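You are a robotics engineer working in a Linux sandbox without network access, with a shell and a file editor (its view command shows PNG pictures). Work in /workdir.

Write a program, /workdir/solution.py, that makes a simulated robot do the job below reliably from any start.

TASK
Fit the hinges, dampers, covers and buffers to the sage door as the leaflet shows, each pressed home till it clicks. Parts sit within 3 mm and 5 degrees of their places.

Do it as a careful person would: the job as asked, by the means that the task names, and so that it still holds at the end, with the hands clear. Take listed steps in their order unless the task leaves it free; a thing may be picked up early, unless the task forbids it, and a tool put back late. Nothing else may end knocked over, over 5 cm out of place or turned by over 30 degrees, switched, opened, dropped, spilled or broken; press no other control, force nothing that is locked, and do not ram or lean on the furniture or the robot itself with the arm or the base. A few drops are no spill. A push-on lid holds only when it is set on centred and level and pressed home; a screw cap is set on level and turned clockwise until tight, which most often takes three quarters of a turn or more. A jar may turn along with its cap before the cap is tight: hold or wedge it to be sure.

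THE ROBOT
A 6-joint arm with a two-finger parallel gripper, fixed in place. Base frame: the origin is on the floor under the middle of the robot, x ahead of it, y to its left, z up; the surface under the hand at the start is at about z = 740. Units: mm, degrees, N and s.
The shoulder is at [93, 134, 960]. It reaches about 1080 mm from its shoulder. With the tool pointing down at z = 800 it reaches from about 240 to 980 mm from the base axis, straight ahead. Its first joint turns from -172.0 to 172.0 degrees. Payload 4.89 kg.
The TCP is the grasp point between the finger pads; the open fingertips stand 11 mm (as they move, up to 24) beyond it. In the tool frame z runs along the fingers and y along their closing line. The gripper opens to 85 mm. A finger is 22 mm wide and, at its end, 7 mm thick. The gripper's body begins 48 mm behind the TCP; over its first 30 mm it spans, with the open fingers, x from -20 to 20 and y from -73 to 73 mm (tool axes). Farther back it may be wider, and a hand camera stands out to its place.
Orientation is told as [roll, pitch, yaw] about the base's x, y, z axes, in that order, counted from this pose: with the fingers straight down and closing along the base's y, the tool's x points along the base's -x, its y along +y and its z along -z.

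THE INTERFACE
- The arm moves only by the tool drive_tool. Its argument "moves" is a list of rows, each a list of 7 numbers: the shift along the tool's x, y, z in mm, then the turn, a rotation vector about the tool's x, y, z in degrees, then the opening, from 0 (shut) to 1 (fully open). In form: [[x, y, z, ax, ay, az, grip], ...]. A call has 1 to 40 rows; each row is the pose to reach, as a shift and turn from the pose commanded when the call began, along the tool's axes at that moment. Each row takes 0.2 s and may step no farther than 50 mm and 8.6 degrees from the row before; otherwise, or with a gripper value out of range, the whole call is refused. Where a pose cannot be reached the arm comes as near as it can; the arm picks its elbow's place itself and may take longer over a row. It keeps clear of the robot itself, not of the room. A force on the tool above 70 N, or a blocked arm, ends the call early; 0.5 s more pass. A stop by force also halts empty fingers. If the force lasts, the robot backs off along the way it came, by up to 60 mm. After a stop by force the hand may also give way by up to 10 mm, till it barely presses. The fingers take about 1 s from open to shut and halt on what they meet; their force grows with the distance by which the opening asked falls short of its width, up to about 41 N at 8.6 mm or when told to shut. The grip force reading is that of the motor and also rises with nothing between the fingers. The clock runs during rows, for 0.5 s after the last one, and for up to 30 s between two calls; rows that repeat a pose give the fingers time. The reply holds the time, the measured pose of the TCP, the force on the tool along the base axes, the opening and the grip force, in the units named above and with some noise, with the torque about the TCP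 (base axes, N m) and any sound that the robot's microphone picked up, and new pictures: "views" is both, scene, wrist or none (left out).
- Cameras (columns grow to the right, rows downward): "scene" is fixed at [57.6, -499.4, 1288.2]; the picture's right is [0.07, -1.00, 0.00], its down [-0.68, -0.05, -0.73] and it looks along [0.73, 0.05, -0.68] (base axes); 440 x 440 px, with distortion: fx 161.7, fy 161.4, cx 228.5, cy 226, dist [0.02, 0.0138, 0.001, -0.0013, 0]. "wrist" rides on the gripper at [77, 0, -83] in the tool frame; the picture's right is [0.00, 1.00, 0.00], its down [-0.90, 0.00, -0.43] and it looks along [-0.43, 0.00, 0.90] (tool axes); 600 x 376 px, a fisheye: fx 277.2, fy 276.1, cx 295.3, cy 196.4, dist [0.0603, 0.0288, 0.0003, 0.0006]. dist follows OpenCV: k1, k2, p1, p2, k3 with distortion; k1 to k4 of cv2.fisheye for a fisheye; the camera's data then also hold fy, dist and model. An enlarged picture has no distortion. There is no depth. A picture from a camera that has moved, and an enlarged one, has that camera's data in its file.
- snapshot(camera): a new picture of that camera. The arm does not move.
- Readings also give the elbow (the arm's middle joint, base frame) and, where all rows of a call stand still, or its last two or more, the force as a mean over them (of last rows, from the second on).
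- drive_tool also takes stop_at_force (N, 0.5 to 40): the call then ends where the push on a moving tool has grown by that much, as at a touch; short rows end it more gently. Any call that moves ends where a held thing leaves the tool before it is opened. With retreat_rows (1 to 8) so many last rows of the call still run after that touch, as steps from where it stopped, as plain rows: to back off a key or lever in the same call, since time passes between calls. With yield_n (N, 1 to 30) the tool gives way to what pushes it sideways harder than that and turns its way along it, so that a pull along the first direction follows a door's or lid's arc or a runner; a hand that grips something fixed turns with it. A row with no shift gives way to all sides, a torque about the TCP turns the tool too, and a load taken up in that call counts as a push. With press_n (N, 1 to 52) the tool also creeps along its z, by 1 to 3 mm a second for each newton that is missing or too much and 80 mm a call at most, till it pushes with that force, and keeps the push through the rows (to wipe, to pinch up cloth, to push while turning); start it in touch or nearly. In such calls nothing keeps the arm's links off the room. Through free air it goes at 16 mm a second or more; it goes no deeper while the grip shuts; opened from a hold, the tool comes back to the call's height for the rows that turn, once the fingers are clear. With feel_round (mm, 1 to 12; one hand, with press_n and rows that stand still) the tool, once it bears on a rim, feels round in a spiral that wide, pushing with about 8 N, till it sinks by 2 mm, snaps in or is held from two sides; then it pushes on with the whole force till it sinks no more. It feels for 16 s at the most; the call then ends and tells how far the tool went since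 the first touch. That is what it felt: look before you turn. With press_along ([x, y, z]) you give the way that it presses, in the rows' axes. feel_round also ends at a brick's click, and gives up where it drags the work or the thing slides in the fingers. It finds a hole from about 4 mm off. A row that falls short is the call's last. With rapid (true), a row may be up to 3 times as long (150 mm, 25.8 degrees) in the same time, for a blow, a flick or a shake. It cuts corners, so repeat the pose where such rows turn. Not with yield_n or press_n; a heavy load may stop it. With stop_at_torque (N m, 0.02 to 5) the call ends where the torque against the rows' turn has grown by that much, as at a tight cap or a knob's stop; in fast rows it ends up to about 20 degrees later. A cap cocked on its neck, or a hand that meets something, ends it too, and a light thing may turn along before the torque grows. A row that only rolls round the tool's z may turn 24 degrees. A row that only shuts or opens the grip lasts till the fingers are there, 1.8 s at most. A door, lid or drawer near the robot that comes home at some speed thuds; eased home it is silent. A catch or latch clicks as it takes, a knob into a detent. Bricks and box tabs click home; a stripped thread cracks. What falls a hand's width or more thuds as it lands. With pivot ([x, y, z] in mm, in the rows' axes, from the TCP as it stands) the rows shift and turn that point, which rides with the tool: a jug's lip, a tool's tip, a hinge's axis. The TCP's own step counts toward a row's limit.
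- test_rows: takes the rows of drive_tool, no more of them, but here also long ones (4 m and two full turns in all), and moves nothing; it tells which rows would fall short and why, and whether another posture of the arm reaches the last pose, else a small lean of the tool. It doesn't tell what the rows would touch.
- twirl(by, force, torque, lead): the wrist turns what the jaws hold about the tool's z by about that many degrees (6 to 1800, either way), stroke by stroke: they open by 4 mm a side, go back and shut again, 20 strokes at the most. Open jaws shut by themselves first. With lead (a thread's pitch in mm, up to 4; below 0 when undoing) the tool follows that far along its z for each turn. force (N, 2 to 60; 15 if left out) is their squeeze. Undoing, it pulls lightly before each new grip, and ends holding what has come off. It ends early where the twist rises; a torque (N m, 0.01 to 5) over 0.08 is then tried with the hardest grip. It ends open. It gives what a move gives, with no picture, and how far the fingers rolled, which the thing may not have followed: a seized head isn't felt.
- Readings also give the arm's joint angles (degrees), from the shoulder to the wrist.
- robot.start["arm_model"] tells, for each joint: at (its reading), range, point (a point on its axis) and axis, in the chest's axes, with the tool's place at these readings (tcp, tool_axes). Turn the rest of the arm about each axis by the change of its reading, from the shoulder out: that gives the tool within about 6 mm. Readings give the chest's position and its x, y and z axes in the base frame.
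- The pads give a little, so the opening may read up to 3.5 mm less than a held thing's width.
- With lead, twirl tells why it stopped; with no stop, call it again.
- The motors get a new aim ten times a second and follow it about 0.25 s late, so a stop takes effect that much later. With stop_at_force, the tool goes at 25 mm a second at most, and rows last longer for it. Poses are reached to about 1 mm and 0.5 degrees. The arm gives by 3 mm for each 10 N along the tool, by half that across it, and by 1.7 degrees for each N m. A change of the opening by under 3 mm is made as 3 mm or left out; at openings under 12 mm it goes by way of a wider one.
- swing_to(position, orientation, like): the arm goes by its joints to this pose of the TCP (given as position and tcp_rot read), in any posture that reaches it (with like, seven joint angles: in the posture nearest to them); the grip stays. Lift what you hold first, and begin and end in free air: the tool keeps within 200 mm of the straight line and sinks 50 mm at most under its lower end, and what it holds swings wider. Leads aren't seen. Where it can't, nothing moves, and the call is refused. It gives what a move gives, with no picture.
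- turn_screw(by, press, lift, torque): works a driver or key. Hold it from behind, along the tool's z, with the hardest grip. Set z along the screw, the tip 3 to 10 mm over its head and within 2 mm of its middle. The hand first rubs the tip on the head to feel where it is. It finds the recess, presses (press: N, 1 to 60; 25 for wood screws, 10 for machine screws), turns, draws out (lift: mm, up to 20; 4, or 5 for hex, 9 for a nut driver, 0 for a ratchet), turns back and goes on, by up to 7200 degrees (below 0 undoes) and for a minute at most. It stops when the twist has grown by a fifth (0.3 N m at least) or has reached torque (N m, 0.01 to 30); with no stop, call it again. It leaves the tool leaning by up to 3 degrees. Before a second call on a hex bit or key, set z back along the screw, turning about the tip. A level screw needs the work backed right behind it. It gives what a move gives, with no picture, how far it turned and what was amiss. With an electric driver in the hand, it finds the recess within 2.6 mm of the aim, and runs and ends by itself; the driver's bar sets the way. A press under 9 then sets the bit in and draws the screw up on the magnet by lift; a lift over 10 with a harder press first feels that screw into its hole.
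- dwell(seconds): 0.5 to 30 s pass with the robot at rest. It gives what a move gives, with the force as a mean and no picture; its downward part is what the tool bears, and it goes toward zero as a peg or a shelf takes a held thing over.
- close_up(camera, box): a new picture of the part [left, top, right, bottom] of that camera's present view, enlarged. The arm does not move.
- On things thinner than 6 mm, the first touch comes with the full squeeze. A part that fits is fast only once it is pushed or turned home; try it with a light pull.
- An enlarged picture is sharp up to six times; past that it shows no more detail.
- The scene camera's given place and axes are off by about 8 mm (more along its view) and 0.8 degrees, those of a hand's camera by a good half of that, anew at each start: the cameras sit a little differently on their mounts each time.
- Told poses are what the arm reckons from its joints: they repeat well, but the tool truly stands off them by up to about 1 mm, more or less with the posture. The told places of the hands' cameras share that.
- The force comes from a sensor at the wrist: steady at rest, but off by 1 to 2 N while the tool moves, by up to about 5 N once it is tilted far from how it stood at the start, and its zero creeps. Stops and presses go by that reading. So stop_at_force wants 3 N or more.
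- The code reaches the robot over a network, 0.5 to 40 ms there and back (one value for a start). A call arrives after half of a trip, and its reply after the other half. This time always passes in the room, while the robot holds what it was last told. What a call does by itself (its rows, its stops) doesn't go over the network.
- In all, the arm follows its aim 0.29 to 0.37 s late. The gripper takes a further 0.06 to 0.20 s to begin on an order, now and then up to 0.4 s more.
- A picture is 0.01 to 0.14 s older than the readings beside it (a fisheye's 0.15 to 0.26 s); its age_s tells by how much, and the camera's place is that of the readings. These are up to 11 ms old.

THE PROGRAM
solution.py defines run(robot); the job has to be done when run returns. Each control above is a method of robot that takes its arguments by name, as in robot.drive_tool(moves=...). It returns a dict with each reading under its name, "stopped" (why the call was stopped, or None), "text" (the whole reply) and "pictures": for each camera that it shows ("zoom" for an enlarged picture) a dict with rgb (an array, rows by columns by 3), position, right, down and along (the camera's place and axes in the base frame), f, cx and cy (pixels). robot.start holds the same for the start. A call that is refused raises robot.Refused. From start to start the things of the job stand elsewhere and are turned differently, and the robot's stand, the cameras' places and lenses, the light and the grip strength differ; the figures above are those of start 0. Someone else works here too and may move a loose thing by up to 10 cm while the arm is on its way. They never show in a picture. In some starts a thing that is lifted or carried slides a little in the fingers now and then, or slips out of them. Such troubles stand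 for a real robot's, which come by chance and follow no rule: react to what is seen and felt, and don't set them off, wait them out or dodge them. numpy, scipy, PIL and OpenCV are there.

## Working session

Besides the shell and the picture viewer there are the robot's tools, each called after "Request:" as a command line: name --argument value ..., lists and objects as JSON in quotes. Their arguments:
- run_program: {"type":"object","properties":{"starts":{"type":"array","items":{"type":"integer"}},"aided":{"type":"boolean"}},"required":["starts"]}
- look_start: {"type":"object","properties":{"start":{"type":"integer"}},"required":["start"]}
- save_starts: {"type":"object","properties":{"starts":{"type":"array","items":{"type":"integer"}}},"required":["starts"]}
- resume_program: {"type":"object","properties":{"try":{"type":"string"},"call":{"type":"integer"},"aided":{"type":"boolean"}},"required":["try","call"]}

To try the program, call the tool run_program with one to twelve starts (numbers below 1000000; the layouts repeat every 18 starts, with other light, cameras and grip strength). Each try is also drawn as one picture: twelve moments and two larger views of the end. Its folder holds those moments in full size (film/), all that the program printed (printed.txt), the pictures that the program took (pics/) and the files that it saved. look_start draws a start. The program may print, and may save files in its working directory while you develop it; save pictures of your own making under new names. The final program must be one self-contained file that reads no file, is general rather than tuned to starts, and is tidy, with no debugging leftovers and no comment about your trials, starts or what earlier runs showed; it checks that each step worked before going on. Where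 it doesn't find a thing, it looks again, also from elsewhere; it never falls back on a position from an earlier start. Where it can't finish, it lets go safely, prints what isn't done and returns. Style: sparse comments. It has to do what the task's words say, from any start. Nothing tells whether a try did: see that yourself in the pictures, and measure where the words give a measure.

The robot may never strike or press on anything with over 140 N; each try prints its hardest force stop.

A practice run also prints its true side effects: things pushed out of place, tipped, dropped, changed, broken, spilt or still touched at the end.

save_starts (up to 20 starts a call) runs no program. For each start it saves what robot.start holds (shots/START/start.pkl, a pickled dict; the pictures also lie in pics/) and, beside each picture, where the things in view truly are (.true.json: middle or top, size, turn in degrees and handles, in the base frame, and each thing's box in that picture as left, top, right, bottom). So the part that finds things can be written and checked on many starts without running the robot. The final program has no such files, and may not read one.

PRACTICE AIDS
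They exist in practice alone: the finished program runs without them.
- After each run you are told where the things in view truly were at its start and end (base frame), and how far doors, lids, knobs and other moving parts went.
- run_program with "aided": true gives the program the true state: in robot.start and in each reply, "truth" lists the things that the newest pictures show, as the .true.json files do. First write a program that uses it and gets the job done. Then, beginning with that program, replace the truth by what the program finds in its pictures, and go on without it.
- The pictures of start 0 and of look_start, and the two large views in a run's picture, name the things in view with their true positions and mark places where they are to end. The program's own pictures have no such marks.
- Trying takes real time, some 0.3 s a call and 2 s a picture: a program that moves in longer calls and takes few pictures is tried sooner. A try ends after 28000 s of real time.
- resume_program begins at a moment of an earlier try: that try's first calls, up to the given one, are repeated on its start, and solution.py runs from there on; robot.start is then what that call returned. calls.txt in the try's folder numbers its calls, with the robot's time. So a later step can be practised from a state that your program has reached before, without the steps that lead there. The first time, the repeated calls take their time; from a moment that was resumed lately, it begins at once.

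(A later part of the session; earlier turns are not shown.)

View /workdir/view/out.png

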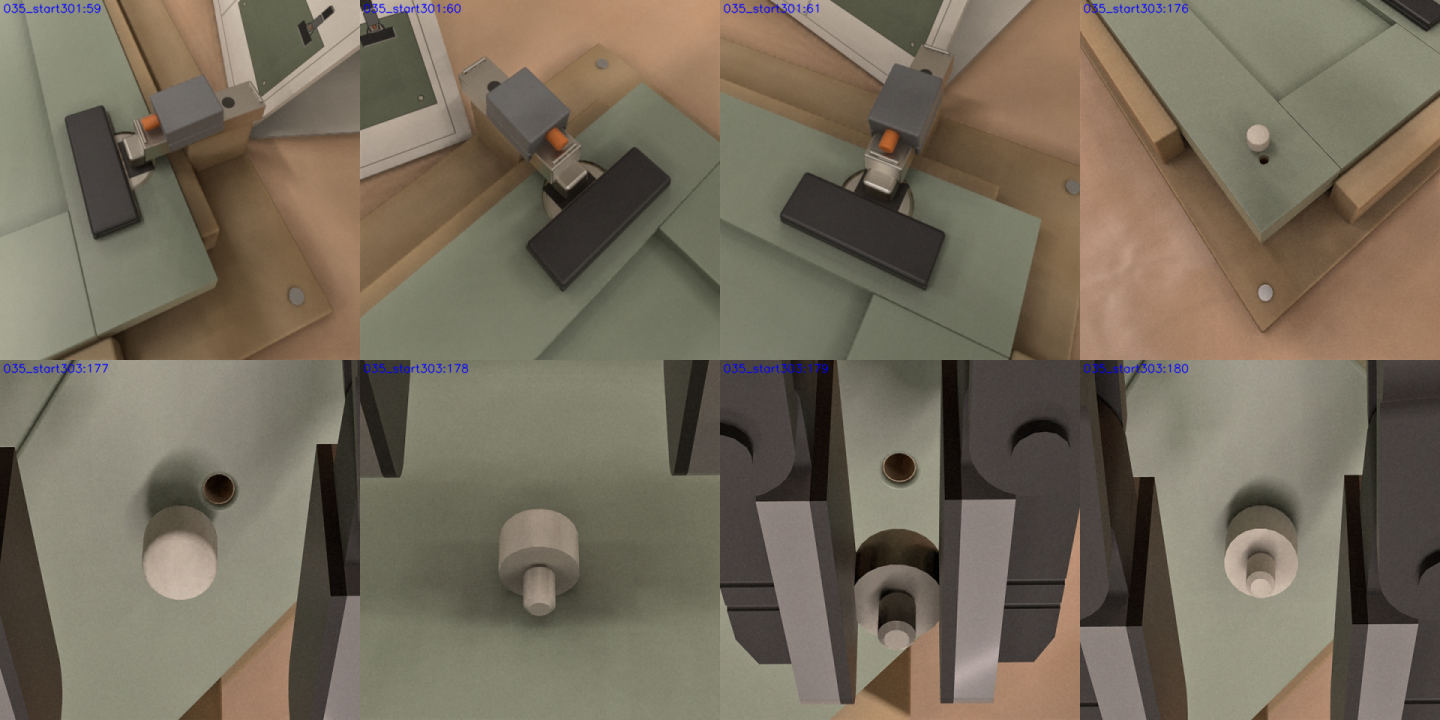

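```bash
cd /workdir; ls; ls src; cat mk.sh; wc -l src/*.py; cat src/f_room.py src/h_kinds.py src/i_sight.py
```

```text
base.py
base2.py
dev.py
fitprim.py
fix4.npy
kin.py
mk.sh
mont.py
pics
runs
sheet.py
shots
show.py
show2.py
solution.py
src
src_024
src_026
src_029
src_030pre
src_033pre
src_034
start0
t1.py
t2.out
t2.py
t3.py
t4.py
t5.py
t6.py
view
x1.py
x2.py
x3.py
x4.py
x5.py
x6.py
x_dev.py
x_drop.py
x_drop2.py
x_k.py
x_log.py
x_only.py
x_survey.py
a_geom.py
b_shape.py
c_models.py
d_view.py
e_arm.py
f_room.py
g_door.py
h_kinds.py
i_sight.py
j_plan.py
k_scout.py
l_hand.py
m_job.py
#!/bin/bash
cat /workdir/src/*.py "$@" > /workdir/solution.py
   72 src/a_geom.py
  113 src/b_shape.py
   54 src/c_models.py
  197 src/d_view.py
  186 src/e_arm.py
  171 src/f_room.py
  107 src/g_door.py
   64 src/h_kinds.py
  197 src/i_sight.py
  157 src/j_plan.py
  150 src/k_scout.py
  260 src/l_hand.py
  123 src/m_job.py
 1851 total
# ---------------------------------------------------------------- getting about

class Trouble(Exception):
    """A step that didn't work."""


class Lacking(Trouble):
    """A part that can't be found or gripped."""


class Thing:
    """A shape at its place in the room, with its sides counted wider by doubt. A part of the job has a kind."""

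    def __init__(self, shape, at, kind=None, doubt=1.2):
        self.shape, self.kind, self.doubt = shape, kind, doubt
        self.twins = kind.twins if kind else []  # turns that it may yet be mistaken by
        self.fitted = False
        self.move(at)

    def move(self, at):
        prisms = self.shape.prisms
        self.pose = at
        self.middle, self.corners = apply(at, self.shape.middle), apply(at, self.shape.corners)
        self.radius = np.linalg.norm(self.corners - self.middle, axis=1).max() + self.doubt
        self.normals = np.vstack([p.normals for p in prisms]) @ at[:3, :3].T
        self.offsets = (np.concatenate([p.offsets for p in prisms]) + self.normals @ at[:3, 3]
                        + self.doubt * np.hypot(*self.normals[:, :2].T))
        self.starts = np.cumsum([0] + [len(p.offsets) for p in prisms[:-1]])

    def distances(self, points):
        return np.maximum.reduceat(self.normals @ points.T - self.offsets[:, None], self.starts).min(0)


class Room:
    """What the arm has to keep clear of, and ways round it."""

    def __init__(self, arm):
        self.arm = arm
        self.table = TABLE
        self.things = []
        self.held, self.hold = None, None  # the part in the fingers, and its pose in the tool's frame
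        self.leads = []  # where to look for parts that are lost from sight

    def add(self, *args, **kw):
        self.things.append(Thing(*args, **kw))
        return self.things[-1]

    def lose(self, part):
        self.things.remove(part)
        self.leads.append(np.r_[part.middle[:2], self.ground(part.middle) + 8])

    def parts(self, kind):
        return [t for t in self.things if t.kind is kind]

    def balls(self, *widths):
        """The hand at some openings, with what it holds."""
        balls = [hand_balls(w) for w in set(widths)]
        if self.held:
            balls.append(np.c_[apply(self.hold, self.held.shape.corners), np.zeros(len(self.held.corners))])
        return np.vstack(balls)

    def distances(self, points, without=(), reach=90):
        """How far each point is from the table, or from the nearest thing within reach."""
        gap = points[:, 2] - self.table
        for thing in self.things:
            if thing not in without:
                near = np.linalg.norm(points - thing.middle, axis=1) < thing.radius + reach
                if near.any():
                    gap[near] = np.minimum(gap[near], thing.distances(points[near]))
        return gap

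    def levels(self):
        """The heights of the table, the jig, the door and the hinge rest."""
        stands = [t for t in self.things if t.shape in (JIG, REST)]
        return sorted({self.table} | {round(t.pose[2, 3] + p.offsets[-2], 2) for t in stands for p in t.shape.prisms})

    def ground(self, point):
        """The height of the surface at a point."""
        probes = np.array([(*point[:2], z - 0.5) for z in self.levels()])
        return probes[self.distances(probes, [t for t in self.things if t.kind]) < 0, 2].max() + 0.5

    def lies_flat(self, part):
        kind, bottom, up = part.kind, part.corners[:, 2].min(), part.pose[2, :3]
        return (kind is not HINGES and abs(bottom - self.ground(part.middle)) < 1.5
                and any(angle(up, (rest @ same)[2, :3]) < 6 for rest in kind.rests for same in kind.turns))

    def clearance(self, q, balls, without=()):
        """The least gap of the arm at joint angles q, with these balls on its tool."""
        T, links = self.arm.kin.forward(q)
        points = np.vstack([apply(T, balls[:, :3]), links[:, :3]])
        return float((self.distances(points, without) - np.r_[balls[:, 3], links[:, 3] + 5]).min())

    def arc(self, qa, qb, pace):
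        """Joint angles evenly between two postures, each within a row of the last."""
        kin = self.arm.kin
        probes = [kin.forward(qa + (qb - qa) * k / 6)[0] for k in range(7)]
        steps = np.array([twist(inv(a) @ b) for a, b in zip(probes, probes[1:])])
        longest = max(np.linalg.norm(steps[:, :3], axis=1).max() / 44, np.linalg.norm(steps[:, 3:], axis=1).max() / 7.6)
        n = int(max(1, np.ceil(6 * longest / pace)))
        return [qa + (qb - qa) * k / n for k in range(1, n + 1)]

    def raised(self, T, z, side):
        """The posture for T lifted to z, drawn in as far as the reach asks."""
        kin = self.arm.kin
        inward = unit((kin.base - T[:3, 3]) * [1, 1, 0])
        for pull in (0, 10, 25, 50, 90):
            q = kin.solve(pose(inward * pull + EZ * max(0, z - T[2, 3])) @ T, side, 0.5)
            if q is not None:
                return q
        return None

    def route(self, goal, balls, margin=14):
        """The postures to pass on the lowest free way from here to goal."""
        arm, kin = self.arm, self.arm.kin
        first, last = kin.inverse(arm.tool, arm.side), kin.inverse(goal, arm.side)
        if last is None:
            return None
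        if first is None:
            first = arm.joints
        ends = [self.clearance(q, balls) for q in (first, last)]
        low = min(arm.tool[2, 3], goal[2, 3])
        for rise in (0, 20, 40, 65, 95, 130, 180, 240, 320):
            a, b = (first, last) if not rise else (self.raised(T, low + rise, arm.side) for T in (arm.tool, goal))
            if a is None or b is None:
                continue
            legs = [(first, a, min(margin, ends[0]) - 2), (a, b, margin if rise else min(margin, *ends) - 0.5),
                    (b, last, min(margin, ends[1]) - 2)]
            if all(self.clearance(q, balls) >= need for qa, qb, need in legs if np.abs(qa - qb).max() > 0.05
                   for q in self.arc(qa, qb, 0.45)):
                return [first, a, b, last]
        return None

    def travel(self, goal, opening=None):
        """Goes to goal through free air."""
        arm = self.arm
        stops = self.route(goal, self.balls(arm.width, arm.width if opening is None else opening))
        if stops is None:
            raise Trouble("no free way for the arm")
        pace = 1.0 if self.held else 2.0
        poses = []
        for qa, qb in zip(stops, stops[1:]):
            if np.abs(qa - qb).max() > 0.05:
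                poses += poses[-1:] + [arm.kin.forward(q)[0] for q in self.arc(qa, qb, pace)]
        if not arm.follow(poses[:-1] + [goal], opening, settle=2, rapid=not self.held):
            raise Trouble(arm.stopped)
        if norm(arm.tool[:3, 3] - goal[:3, 3]) > 5:
            raise Trouble("the arm fell short")

    def viewpoint(self, target, distance, azimuth, elevation, above=12):
        """The tool's pose in which its camera looks along azimuth, down at target."""
        R = spin(EZ * azimuth) @ spin(EY * (elevation - above - 64.5)) @ DOWN
        ray = spin(EZ * azimuth) @ spin(EY * elevation) @ EX
        return pose(np.asarray(target) - distance * ray - R @ self.arm.eye[:3, 3], R)

    def look_at(self, target, distance, azimuths, elevations, above=12, cost=None):
        """Goes to the best free viewpoint, if there is one. Earlier elevations are preferred, and little turning."""
        arm, options = self.arm, []
        balls = hand_balls(OPEN)
        for rank, elevation in enumerate(elevations):
            for azimuth in azimuths:
                T = self.viewpoint(target, distance, azimuth, elevation, above)
                q = arm.kin.solve(T, arm.side)
                if q is not None and self.clearance(q, balls) > 25:
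                    options.append((60 * rank + 0.2 * np.abs(q - arm.joints).max() + (cost(azimuth) if cost else 0), T))
        for _, T in sorted(options, key=lambda option: option[0])[:4]:
            if self.route(T, balls):
                self.travel(T, OPEN)
                return True
        return False


# ---------------------------------------------------------------- the kinds of parts

class Jaw:
    """Two opposite faces to hold a part by.

    size is a face's half extent across and along the fingers, depth how far past its middle the tips go.
    """

    def __init__(self, middle, width, size, depth, axes=np.eye(4)):
        self.frame = shift(*middle) @ axes @ GRIP
        self.width, self.depth = width, depth
        self.face = apply(self.frame, [(x, 0, z) for x in np.linspace(-size[0], size[0], 11)
                                       for z in np.linspace(-size[1], size[1], 11)])


class Kind:
    """A kind of part.

    downs are the ways it may lie, as the direction in its own frame that points down, the handiest first.
    turns leave it as it is; twins leave it looking much the same. It is fitted with its first jaw, at one
    of the pitches, to a seat in the frame of its hole or hinge, and pressed home at spot. hold is the least
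    share of a face that the pads must cover, slant how steep the jaws' closing line may be.
    """

    def __init__(self, name, shape, light, downs, jaws, spot, seat=(0, 0, 0), usual=1, turns=(0,), twins=(), hold=0.35,
                 slant=0.45, pitches=(0, 10, -10, 20, -20)):
        self.name, self.shape, self.light, self.jaws, self.spot, self.pitches = name, shape, light, jaws, spot, pitches
        self.seat, self.usual, self.hold, self.slant = shift(*seat), usual, hold, slant
        self.turns = [turn(EZ, a) for a in turns]
        self.twins = [turn(EZ, a) for a in twins]
        self.rests = [resting(shape, down) for down in downs]


def resting(shape, down):
    """The pose of a shape that lies over the origin of a level plane."""
    T = turn(unit(np.cross(down, -EZ) + 1e-6 * EX), angle(down, -EZ))
    x, y, _ = apply(T, shape.middle)
    return shift(-x, -y, -apply(T, shape.corners)[:, 2].min()) @ T


CROSS = turn(EZ, 90)
HINGES = Kind("hinge", HINGE, (-0.9, 0.9),
              [(0, 0.3, -0.954), -EZ, (0, -0.35, -0.94), (0.3, 0.2, -0.93), (-0.3, 0.2, -0.93),
               (0, -0.77, -0.64), (0, -0.56, 0.83), EZ, (0.68, 0, 0.73), (-0.68, 0, 0.73),
               (0.97, 0.26, 0), (-0.97, 0.26, 0)],
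              [Jaw((0, y, 15), 17.8, (11, 7), 6) for y in (28, 46, 64)]
              + [Jaw((x, -11, 1), 20, (4, 1), 4, CROSS) for x in (-23, 23)], (0, -12, 2), usual=5, slant=0.6)
CUP_COVERS = Kind("cup cover", CUP_COVER, (-2.5, -0.3), [-EZ, -EY, EY, EZ],
                  [Jaw((0, 0, 0.5), 67.6, (11, 4), 2.8), Jaw((0, 0, 0.5), 22.6, (11, 4), 2.8, CROSS)],
                  (0, -1, 4.5), (0, -13.2, 3.5), twins=(180,))
DAMPERS = Kind("damper", DAMPER, (-1.1, 0.3), [-EZ, EY, EX, -EX, EZ],
               [Jaw((0, 0, 2.6), 23.4, (12, 10), 6.6), Jaw((0, -4, 7.5), 37.8, (3, 3), 5, CROSS),
                Jaw((0, 0, 2.6), 20.9, (12, 11), 9, turn(EY, 90))],
               (0, 0, 13.1), (0, 28.35, 22), twins=(180,))
ARM_COVERS = Kind("arm cover", ARM_COVER, (-2.5, -0.3), [-EZ, EX, EY, EZ],
                  [Jaw((0, 0, -2.2), 23.4, (12, 5.7), 3.8), Jaw((0, 0, -2.2), 27.8, (11, 5.7), 3.8, CROSS)],
                  (0, 0, 3.5), (0, 60.45, 22), turns=(0, 180), twins=(90,))
BUFFERS = Kind("buffer", BUFFER, (-0.8, 0.9), [EX, EZ],
               [Jaw((0, 0, 3.1), 12.3, (0, 3), 4), Jaw((0, 0, -3.8), 4.7, (0, 2.2), 3)],
               (0, 0, 9.2), usual=2, hold=0.7, slant=0.1, turns=range(0, 360, 10), pitches=(0, 80, -80))
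COVERS = (CUP_COVERS, ARM_COVERS)
KINDS = [HINGES, CUP_COVERS, DAMPERS, ARM_COVERS, BUFFERS]


# ---------------------------------------------------------------- finding things

# how far a pose may be off: on the level, in height, in tilt and in heading
LYING, LEANING, SEATED, LOOSE = (4, 0.2, 0.1, 8), (5, 6, 9, 8), (1.5, 0.05, 0.05, 0.8), (2, 1, 2, 3)
CLOSING = (3, 2, 1.5, 1, 0.7)
UPRIGHT, TILTS = [np.eye(4)], [turn(axis, a) for axis in (EX, EY) for a in (-25, 25)]
# the ways a part may lie: the usual way up or not, level or not, how tilted, and the score that ends the search
STANCES = [(True, True, UPRIGHT, 0.92), (False, True, UPRIGHT, 0.9), (True, False, UPRIGHT, 0.85),
           (False, False, UPRIGHT, 0.8), (True, False, TILTS, 0.8), (False, False, TILTS, 0.8)]
# where a part can lie on a fitted hinge: how far along it, and at which heights
PERCHES = [(-12, [2]), (22, [15, 23]), (45, [15, 23]), (68, [15, 23])]
Spot = namedtuple("Spot", "patch uv point area radius light levels whole under", defaults=[None])


class Sight:
    """Finds the things on the table in pictures."""

    def __init__(self, arm, room, door, hue):
        self.arm, self.room, self.door, self.hue = arm, room, door, hue

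    def scale(self, view):
        """Pixels to the millimetre in the middle of a picture."""
        return view.f[0] / norm(view.onto(view.centre, self.room.table)[0] - view.pose[:3, 3])

    def screens(self, view, spot, without=()):
        near = [t for t in self.room.things if t not in without and t.distances(spot[None])[0] < 60]
        held = [(self.room.held.shape, inv(self.arm.eye) @ self.room.hold)] if self.room.held else []
        return [view.hand] + held + [(t.shape, inv(view.pose) @ t.pose) for t in near]

    def fit(self, views, shape, guess, spread, reaches, without=()):
        """The pose near guess in which a shape fits the pictures, and the share of its edges that do."""
        middle = apply(guess, shape.middle)

        def moved(x):
            return shift(*middle) @ nudge(x) @ shift(*-middle) @ guess

        jobs = [(view, shape, self.screens(view, middle, without)) for view in views]
        spread = np.array(spread)[[0, 0, 1, 2, 2, 3]]
        x, share = align(jobs, lambda x: [inv(view.pose) @ moved(x) for view in views], spread, reaches)
        return moved(x), share

    def refit(self, view, part):
        """Corrects the pose of a loose part from a new picture. False if it isn't there."""
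        spread = LYING if self.room.lies_flat(part) else LEANING
        guesses = [part.pose] + [part.pose @ twin for twin in part.twins if abs(part.pose[2, 2]) > 0.9]
        fits = [self.fit([view], part.shape, guess, spread, CLOSING, [part]) for guess in guesses]
        # a seam can pass for an outline, so of two that fit the one that covers more wins
        scores = [share * view.silhouette(part.shape, inv(view.pose) @ T).sum() for T, share in fits]
        best = np.argmax([1.03 * scores[0]] + scores[1:])
        T, share = fits[best]
        if share > 0.5:
            part.move(T)
            part.twins = [] if best else part.twins
        return share > 0.5

    def locate(self, view, mark):
        """Corrects the pose of a hole or a fitted hinge from a close picture."""
        slid = search(view, view.edge_map(3), mark.shape, [mark.pose], 6, 0.5)[0]
        T, share = max((self.fit([view], mark.shape, guess, SEATED, reaches, [mark])
                        for guess, reaches in ((mark.pose, CLOSING), (slid, (1, 0.7, 0.7)))), key=lambda f: f[1])
        if share > 0.4:
            mark.move(T)

    def back_to_front(self, view, T):
        """True if the skirt of a cup cover, held up at T, is open on the wrong side."""
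        near = np.sign(apply(inv(T), view.pose[:3, 3])[1])
        heights = np.arange(2, -8, -0.1)

        def lower_edge(x):
            uv = view.project(apply(T, [(x, 10.5 * near, z) for z in heights])).astype(np.float32)
            light = cv2.remap(view.tones(1.0)[..., 0], uv[None, :, 0], uv[None, :, 1], cv2.INTER_LINEAR)[0]
            return heights[np.argmax(light[6:] - light[:-6]) + 3]

        # on the open side, the ends of the skirt hang down as two legs
        legs = [lower_edge(28 * side) - lower_edge(32.8 * side) for side in (-1, 1)]
        return max(legs) < 1 if near > 0 else min(legs) > 1.5

    def grey(self, view, without=None):
        """The pixels that are neither table, wood nor door, nor belong to a known thing."""
        tones = hues(view.rgb, 1.0) - self.hue
        warm, green, light = tones.transpose(2, 0, 1)
        small = np.clip(cv2.resize(warm, (100, 100), interpolation=cv2.INTER_AREA) * 200 + 128, 0, 255)
        window = min(61, int(self.scale(view) * 90 * 100 / view.size[0]) | 1)
        around = (cv2.resize(cv2.medianBlur(small.astype(np.uint8), window), warm.shape[::-1]) - 128.0) / 200
        back = inv(view.pose)
        on_door = view.silhouette(SLAB, back @ self.door, 3)
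        not_door, not_table = (green < 0.04) | (light < -0.7), (warm < around - 0.07) | (warm < -0.2)
        mask = (warm < -0.11) & np.where(on_door, not_door, not_table)
        mask &= ~view.silhouette(*view.hand, 6) & ~view.silhouette(SCREWS, back @ self.door, 2)
        for thing in self.room.things:
            if thing.shape not in (JIG, REST) and thing is not without:
                mask &= ~view.silhouette(thing.shape, back @ thing.pose, 5)
        return cv2.morphologyEx(mask.astype(np.uint8), cv2.MORPH_OPEN, np.ones((3, 3))), tones

    def levels(self, view, uv):
        """The heights of the surfaces on which something may lie that shows at some pixels."""
        return [z for z in self.room.levels() if any(abs(self.room.ground(p) - z) < 1 for p in view.onto(uv, z + 6))]

    def spots(self, view):
        """The unexplained grey patches of a part's size, largest first."""
        mask, tones = self.grey(view)
        eye = view.pose[:3, 3]
        join = int(7 * self.scale(view)) | 1
        count, labels = cv2.connectedComponents(cv2.morphologyEx(mask, cv2.MORPH_CLOSE, np.ones((join, join))))
        bench = (tones[..., 0] > -0.12) | view.silhouette(SLAB, inv(view.pose) @ self.door)
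        hand = view.silhouette(*view.hand, 8)
        found = []
        for label in range(1, count):
            patch = (labels == label) & (mask > 0)
            uv = np.argwhere(patch)[:, ::-1]
            if len(uv) < 20 or view.rays(uv.mean(0))[0, 2] > -0.4:
                continue
            middle = (uv.min(0) + uv.max(0)) / 2
            core = ring([*middle, 0], 5 * self.scale(view), 4)[:, :2]
            point = view.onto(middle, max(self.levels(view, core), default=self.room.table) + 8)[0]
            pixel = norm(point - eye) / view.f[0] * (view.rays(middle)[0] @ view.pose[:3, 2]) ** 1.5
            area, radius = len(uv) * pixel ** 2, np.linalg.norm(uv - middle, axis=1).max() * pixel
            rim = (cv2.dilate(patch.astype(np.uint8), np.ones((11, 11))) > 0) & (labels != label)
            if 40 < area < 6500 and radius < 120 and bench[rim].mean() > 0.55 and norm(point[:2]) < 1200:
                levels = self.levels(view, np.vstack([core, uv[::len(uv) // 12]])) or [self.room.table]
                found.append(Spot(patch, middle, point, area, radius, np.median(tones[patch][:, 2]), levels,
                                  view.inside(uv, 2).all() and not hand[patch].any()))
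        return sorted(found, key=lambda spot: -spot.area)

    def perches(self, view, hinge):
        """Spots on a fitted hinge, where a part that lies on it makes no patch of its own."""
        for y, heights in PERCHES:
            point = apply(hinge.pose, [0, y, heights[0] + 6])
            uv = view.project(point)[0]
            patch = cv2.circle(np.zeros(view.size[::-1], np.uint8), [int(v) for v in uv], 3, 1, -1) > 0
            if patch.any():
                yield Spot(patch, uv, point, 0, 24, -0.5, hinge.pose[2, 3] + np.array(heights), True, hinge)

    def guesses(self, view, edge_map, spot, kind, usual, tilts):
        """The likeliest poses of a part at a spot, for each way that it may lie."""
        size = norm(np.ptp(kind.shape.corners, axis=0)) / 2
        if not kind.light[0] < spot.light < kind.light[1] or not 0.4 * size < spot.radius < 4 * size:
            return
        reach = max((0.3 if usual else 0.55) * size, spot.radius - 0.5 * size, 0.9 * size - spot.radius)
        for rest, tilt, z in product(kind.rests[:kind.usual] if usual else kind.rests[kind.usual:], tilts, spot.levels):
            rest = resting(kind.shape, -(tilt @ rest)[2, :3])
            z += 5 * (kind is HINGES)
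            x, y, _ = view.onto(spot.uv, z + apply(rest, kind.shape.middle)[2])[0]
            poses = [flat(x, y, z, yaw) @ rest for yaw in range(0, 360, 10)]
            yield from search(view, edge_map, kind.shape, poses, reach, max(1.5, reach / 9))[:3]

    def identify(self, views, spot, kinds):
        """The kind and the pose of the part that makes a spot in the last of some pictures, or None."""
        view = views[-1]
        edge_map = view.edge_map(max(2, round(1.3 * self.scale(view))))
        mask, tones = self.grey(view, spot.under)
        # the sides of a black part take on the colour of the wood round them
        mask = (mask > 0) | (tones[..., 2] < -1)

        def judge(kind, guess, level):
            size = norm(np.ptp(kind.shape.corners, axis=0)) / 2
            T, share = self.fit(views, kind.shape, guess, LYING if level and kind is not HINGES else LEANING,
                                [1 + size / 14, 1 + size / 20, 2, 1.5, 1, 1])
            covered = view.silhouette(kind.shape, inv(view.pose) @ T)
            filled = mask[covered].mean() / (0.55 if kind is HINGES else 0.8) if covered.any() else 0
            score = share * min(1, filled) * (0.6 + 0.4 * covered[spot.patch].mean()) + 0.06 * level
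            if kind in COVERS and score > 0.5:
                score += max(0, np.mean([relief(v, kind.shape, T) for v in views]) - 0.1)
            return score, kind, T

        best = (0.8 if spot.under else 0.55, None, None)
        for usual, level, tilts, enough in STANCES:
            for kind in kinds:
                if usual and level or len(self.room.parts(kind)) < 2:
                    found = [judge(kind, T, level) for T in self.guesses(view, edge_map, spot, kind, usual, tilts)]
                    best = max([best] + found, key=lambda f: f[0])
            if best[0] > enough - 0.2 * (best[1] is HINGES):
                break
        _, kind, T = best
        if kind in COVERS:
            middle = shift(*kind.shape.middle)
            flips = [T @ middle @ turn(axis, 180) @ inv(middle) for axis in (EX, EY, EZ)]
            best = max([best] + [judge(kind, F, level) for F in flips for level in (True, False)], key=lambda f: f[0])
        return best[1:] if kind else None

    def fixture(self, view, shape, guesses, reach, without=()):
        """The best fit of a large thing that stands on the table."""
        found = search(view, view.edge_map(4), shape, guesses, reach, 6)[:4]
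        fits = [self.fit([view], shape, T, [8, 0.2, 0.1, 4], [8, 5, 3, 2], without) for T in found]
        return max(fits, key=lambda f: f[1])

    def wood(self, view):
        """The area and the middle of the largest patch of wood beside the jig."""
        warm, green, _ = (hues(view.rgb, 2.0) - self.hue).transpose(2, 0, 1)
        mask = (warm > -0.06) & (green > 0.025) & ~view.silhouette(JIG, inv(view.pose) @ self.door, 5)
        mask &= ~view.silhouette(*view.hand, 6)
        mask = cv2.morphologyEx(mask.astype(np.uint8), cv2.MORPH_OPEN, np.ones((9, 9)))
        count, _, stats, middles = cv2.connectedComponentsWithStats(mask)
        patches = [(stats[i, 4], view.onto(middles[i], self.room.table + 12)[0]) for i in range(1, count)]
        return max([p for p in patches if norm(p[1][:2]) < 1200], key=lambda p: p[0], default=(0, None))
```

```bash
cd /workdir; cat src/k_scout.py src/m_job.py
```

```text
# ---------------------------------------------------------------- keeping stock

BEHIND = Shape([box(-400, 400, 190, 600, -DOOR_HEIGHT, 230, gap=999)])
SURVEY = [(0, -20), (430, 130), (430, -150), (0, -230), (-430, -150), (-430, 130)]


class Scout:
    """Looks about, and keeps the room's list of things true."""

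    def __init__(self, arm, room):
        self.arm, self.room = arm, room
        self.inspected = []
        room.table = TABLE + 200
        door, first = find_door(arm, room)
        room.table = TABLE
        door = shift(0, 0, TABLE + DOOR_HEIGHT - door[2, 3]) @ door
        jig, self.rest, self.leaflet = room.add(JIG, door), None, room.add(BEHIND, door)
        self.door = calibrate(arm, room, feel_door(arm, room, door), first)
        room.table = self.door[2, 3] - DOOR_HEIGHT
        jig.move(self.door)
        self.sight = Sight(arm, room, self.door, table_hue(first))

    def look(self, point, distance, radius, bearing=0, elevations=(62, 52, 45)):
        """A picture round a point, or None if there is no place to take it from."""
        ahead = heading(point) + bearing
        there = self.room.look_at(point, distance, ahead + np.array([0, 25, -25, 50, -50, 80, -80]), elevations, 11,
                                  cost=lambda azimuth: abs(azimuth - ahead))
        return self.arm.picture(ring(point, radius)) if there else None

    def complete(self):
        return all(len(self.room.parts(kind)) >= 2 for kind in KINDS)

    def find_leaflet(self):
        """Swaps the space that is kept free behind the door for the leaflet's true place."""
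        guesses = [self.door @ flat(0, 320, -DOOR_HEIGHT, a) for a in range(-39, 40, 3)]
        for bearing in (0, 20, -20):
            azimuth = heading(self.door[:3, 1]) + bearing
            if not self.room.look_at(apply(self.door, [0, 200, 0]), 450, [azimuth], [55, 45], 8):
                continue
            view = self.arm.picture(ring(apply(self.door, [0, 250, 50]), 330))
            T, share = self.sight.fixture(view, LEAFLET, guesses, 170, [self.leaflet])
            if share > 0.38:
                self.room.things.remove(self.leaflet)
                self.leaflet = self.room.add(LEAFLET, T, doubt=4)
                return

    def find_rest(self, views):
        point = max((self.sight.wood(view) for view in views), key=lambda patch: patch[0])[1]
        for bearing in () if point is None else (0, 40, -40):
            view = self.look(point, 330, 170, bearing)
            if view:
                guesses = [flat(*point[:2], self.room.table, a) for a in range(0, 360, 4)]
                T, share = self.sight.fixture(view, REST, guesses, 70)
                if share > 0.42:
                    self.rest = self.room.add(REST, T)
                    return

    def survey(self, bearing):
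        points = apply(self.door, [(x, y, -DOOR_HEIGHT) for x, y in SURVEY])
        views = [self.look(point, 400, 240, bearing, (70, 60, 50, 45)) for point in points]
        views = [view for view in views if view]
        if views and not self.rest:
            self.find_rest(views)
        if self.leaflet.shape is BEHIND:
            self.find_leaflet()
        self.gather(views)
        self.search_hinges(self.door[:3, 3], np.inf)

    def gather(self, views):
        """Looks closely at the likeliest spots in some pictures, until all parts are known."""
        def rank(spot):
            x, y, _ = np.abs(apply(inv(self.door), spot.point))
            return x > 580 or y > 335, not spot.whole, spot.area < 90

        visited = []
        for spot in sorted((spot for view in views for spot in self.sight.spots(view)), key=rank):
            known = any(t.distances(spot.point[None])[0] < 12 for t in self.room.things if t.kind)
            if not self.complete() and not known and all(norm(spot.point - point) > 30 for point in visited):
                visited.append(spot.point)
                self.inspect(spot.point)

    def inspect(self, point):
        """Takes stock of the parts at a point from two sides, and from a third if something stays unexplained."""
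        def unexplained(view):
            return [s for s in self.sight.spots(view) if s.area > 60 and norm(s.point - point) < 50 + s.radius]

        earlier = sum(norm(point - other) < 25 for other in self.inspected)
        self.inspected.append(point)
        views = []
        for bearing in np.roll((0, 65, -65), -earlier):
            view = self.look(point, 220, 80, bearing)
            if not view:
                continue
            views = views[-1:] + [view] if unexplained(view) else [view] + views[-1:]
            found = self.take_stock(views) if len(views) > 1 else []
            left = unexplained(views[-1])
            if not left or self.complete() or any(part.distances(point[None])[0] < 25 for part in found):
                return
            point = left[0].point

    def take_stock(self, views):
        """Adds the parts that close pictures newly show, and returns them."""
        found, tried = [], []
        while True:
            spots = [s for s in self.sight.spots(views[-1]) if s.whole and all(norm(s.point - p) > 4 for p in tried)]
            if not spots:
                return found
            tried.append(spots[0].point)
            kinds = [kind for kind in KINDS if sum(t.fitted for t in self.room.parts(kind)) < 2]
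            found += self.admit(views, spots[0], kinds)

    def admit(self, views, spot, kinds):
        """Adds the part that makes a spot, if there is one and it has room there. Returns a list of it."""
        match = self.sight.identify(views, spot, kinds)
        if not match:
            return []
        kind, T = match
        T = shift(0, 0, max(0, self.room.table - apply(T, kind.shape.corners)[:, 2].min())) @ T
        middle = apply(T, kind.shape.middle)[None]
        others = [t for t in self.room.things if t is not spot.under and t is not self.leaflet]
        if any(t.distances(middle)[0] < (2 if t.kind else -5) for t in others):
            return []
        return [self.room.add(kind.shape, T, kind)]

    def search_hinges(self, point, reach):
        """Looks for missing parts on top of the fitted hinges near a point."""
        def missing():
            return [kind for kind in KINDS if kind is not HINGES and len(self.room.parts(kind)) < 2]

        for hinge in self.room.parts(HINGES):
            if hinge.fitted and norm(hinge.middle[:2] - point[:2]) < reach and missing():
                views = [view for view in (self.look(hinge.middle, 220, 70, bearing) for bearing in (-45, 20)) if view]
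                for spot in self.sight.perches(views[-1], hinge) if views else ():
                    self.admit(views, spot, missing())

    def restock(self, kind):
        """Follows up the parts that were lost from sight, and searches until there is a loose one of a kind."""
        leads, self.room.leads = self.room.leads, []
        for point in leads:
            self.inspect(point)
            self.search_hinges(point, 100)
            for bearing in (0, 60):
                view = None if self.complete() else self.look(point, 340, 190, bearing)
                if view:
                    self.gather([view])
        for bearing in (0, 35, -35):
            if leads and not bearing and not self.complete() or all(part.fitted for part in self.room.parts(kind)):
                self.survey(bearing)


# ---------------------------------------------------------------- the job

SIDES = ("left", "right")
STAGES = [(0, 0, -6), (0, -82, 0), (-60, -5, -6), (60, -5, -6), (-70, -82, 0), (70, -82, 0)]


class Job:
    def __init__(self, arm, room):
        self.arm, self.room = arm, room
        self.scout = Scout(arm, room)
        self.planner = Planner(arm, room)
        self.hand = Hand(arm, room, self.scout.sight, self.planner)
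        self.hinges = [None, None]

    def mark(self, kind, side):
        """What a part is fitted to: a hole in the door, or a hinge."""
        if kind is HINGES:
            return Thing(BORE, self.scout.door @ shift(*BORES[side], 0))
        if kind is BUFFERS:
            return Thing(BUFFER_HOLE, self.scout.door @ shift(*BUFFER_HOLES[side], 0))
        return self.hinges[side]

    def stages(self, part):
        """The places on the door that are free to lay a part down."""
        others = [t for t in self.room.things if t.kind and t is not part]
        return [p for p in apply(self.scout.door, STAGES) if all(t.distances(p[None])[0] > 50 for t in others)]

    def places(self, part, stage, rest):
        """The ways in which a part can lie at a stage on a given side, other than as it lies now."""
        kind, found = part.kind, []
        for yaw in range(0, 360, 30):
            T = flat(*stage, heading(self.scout.door[:3, 0]) + yaw) @ rest
            corners = apply(T, kind.shape.corners)
            feet = corners[corners[:, 2] < stage[2] + 3] - 4 * EZ
            borne = self.room.distances(feet).max() < 0 and self.room.distances(corners, [part]).min() > -0.5
            if borne and min(norm(twist(inv(part.pose @ same) @ T)) for same in kind.turns) > 70:
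                found.append(T)
        return found

    def regrip(self, part):
        """A plan that lays a part down handier: the usual way up, nearer to that, or at least elsewhere."""
        kind, stages = part.kind, self.stages(part)
        up = part.pose[2, :3]
        now = np.argmin([min(norm((rest @ same)[2, :3] - up) for same in kind.turns) for rest in kind.rests])
        for rest in kind.rests[:1] + kind.rests[kind.usual:now + 1]:
            choices = [places for places in (self.places(part, stage, rest) for stage in stages) if places]
            for slight, places in product((False, True), choices[:2]):
                plan = self.planner.plan(part, places, False, slight)
                if plan:
                    return plan
        return None

    def rescue(self, part):
        stages = [stage for stage in self.stages(part) if norm(stage - part.middle) > 30]
        return self.planner.rescue(part, pose(stages[0], self.scout.door[:3, :3])) if stages else None

    def choose(self, kind, seat):
        """A loose part and the plan for it. One that lies in the way comes first."""
        loose = [t for t in self.room.things if t.kind and not t.fitted]
        near = [t for t in loose if t.distances(apply(seat, kind.shape.corners)).min() < 25]
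        methods = (lambda part: self.planner.plan(part, [seat], True), self.regrip, self.rescue)
        for parts, method in product((near, loose), methods):
            options = [(part, method(part)) for part in parts if part.kind is kind]
            if any(plan for _, plan in options):
                return min((option for option in options if option[1]), key=lambda option: option[1].cost)
        for part in loose:
            if part.kind is kind or part in near:
                self.room.lose(part)
        raise Lacking(f"no {kind.name} to be had")

    def attempt(self, kind, side):
        """Takes one part up and fits it, or lays it down for a better grip. Returns it if it is fitted."""
        self.scout.restock(kind)
        mark = self.mark(kind, side)
        part, plan = self.choose(kind, mark.pose @ kind.seat)
        grip = part.pose @ plan.grip
        try:
            if not self.hand.pick(part, plan):
                return None
            if plan.purpose == "fit":
                return self.hand.insert(mark, inv(mark.pose) @ plan.goal)
            self.hand.set_down(plan.goal @ plan.grip, plan.goal)
        except Trouble:
            self.planner.failed.append(grip)
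            raise
        if plan.purpose == "free":
            self.room.lose(part)
        return None

    def fit(self, kind, side):
        """True once a part of this kind sits at this side."""
        patience = 20 if self.mark(kind, side) else 0
        while patience > 0:
            patience -= 1
            try:
                part = self.attempt(kind, side)
            except (Trouble, self.arm.robot.Refused) as trouble:
                print(f"{SIDES[side]} {kind.name}: {trouble}")
                self.hand.back_off()
                patience -= 4 * isinstance(trouble, Lacking)
                continue
            if part:
                if kind is HINGES:
                    self.hinges[side] = part
                return True
        return False


def run(robot):
    arm = Arm(robot)
    room = Room(arm)
    todo = list(product(KINDS, (0, 1)))
    try:
        job = Job(arm, room)
        for kind, side in list(todo):
            if job.fit(kind, side):
                todo.remove((kind, side))
        room.look_at(job.scout.door[:3, 3], 400, [heading(job.scout.door[:3, 3])], [70, 60, 50])
    except (Trouble, robot.Refused) as trouble:
        print(trouble)
        arm.follow(arm.line(shift(0, 0, 60) @ arm.tool))
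    undone = ", ".join(f"{SIDES[side]} {kind.name}" for kind, side in todo)
    print(f"not fitted: {undone}" if undone else "all parts are fitted")
```

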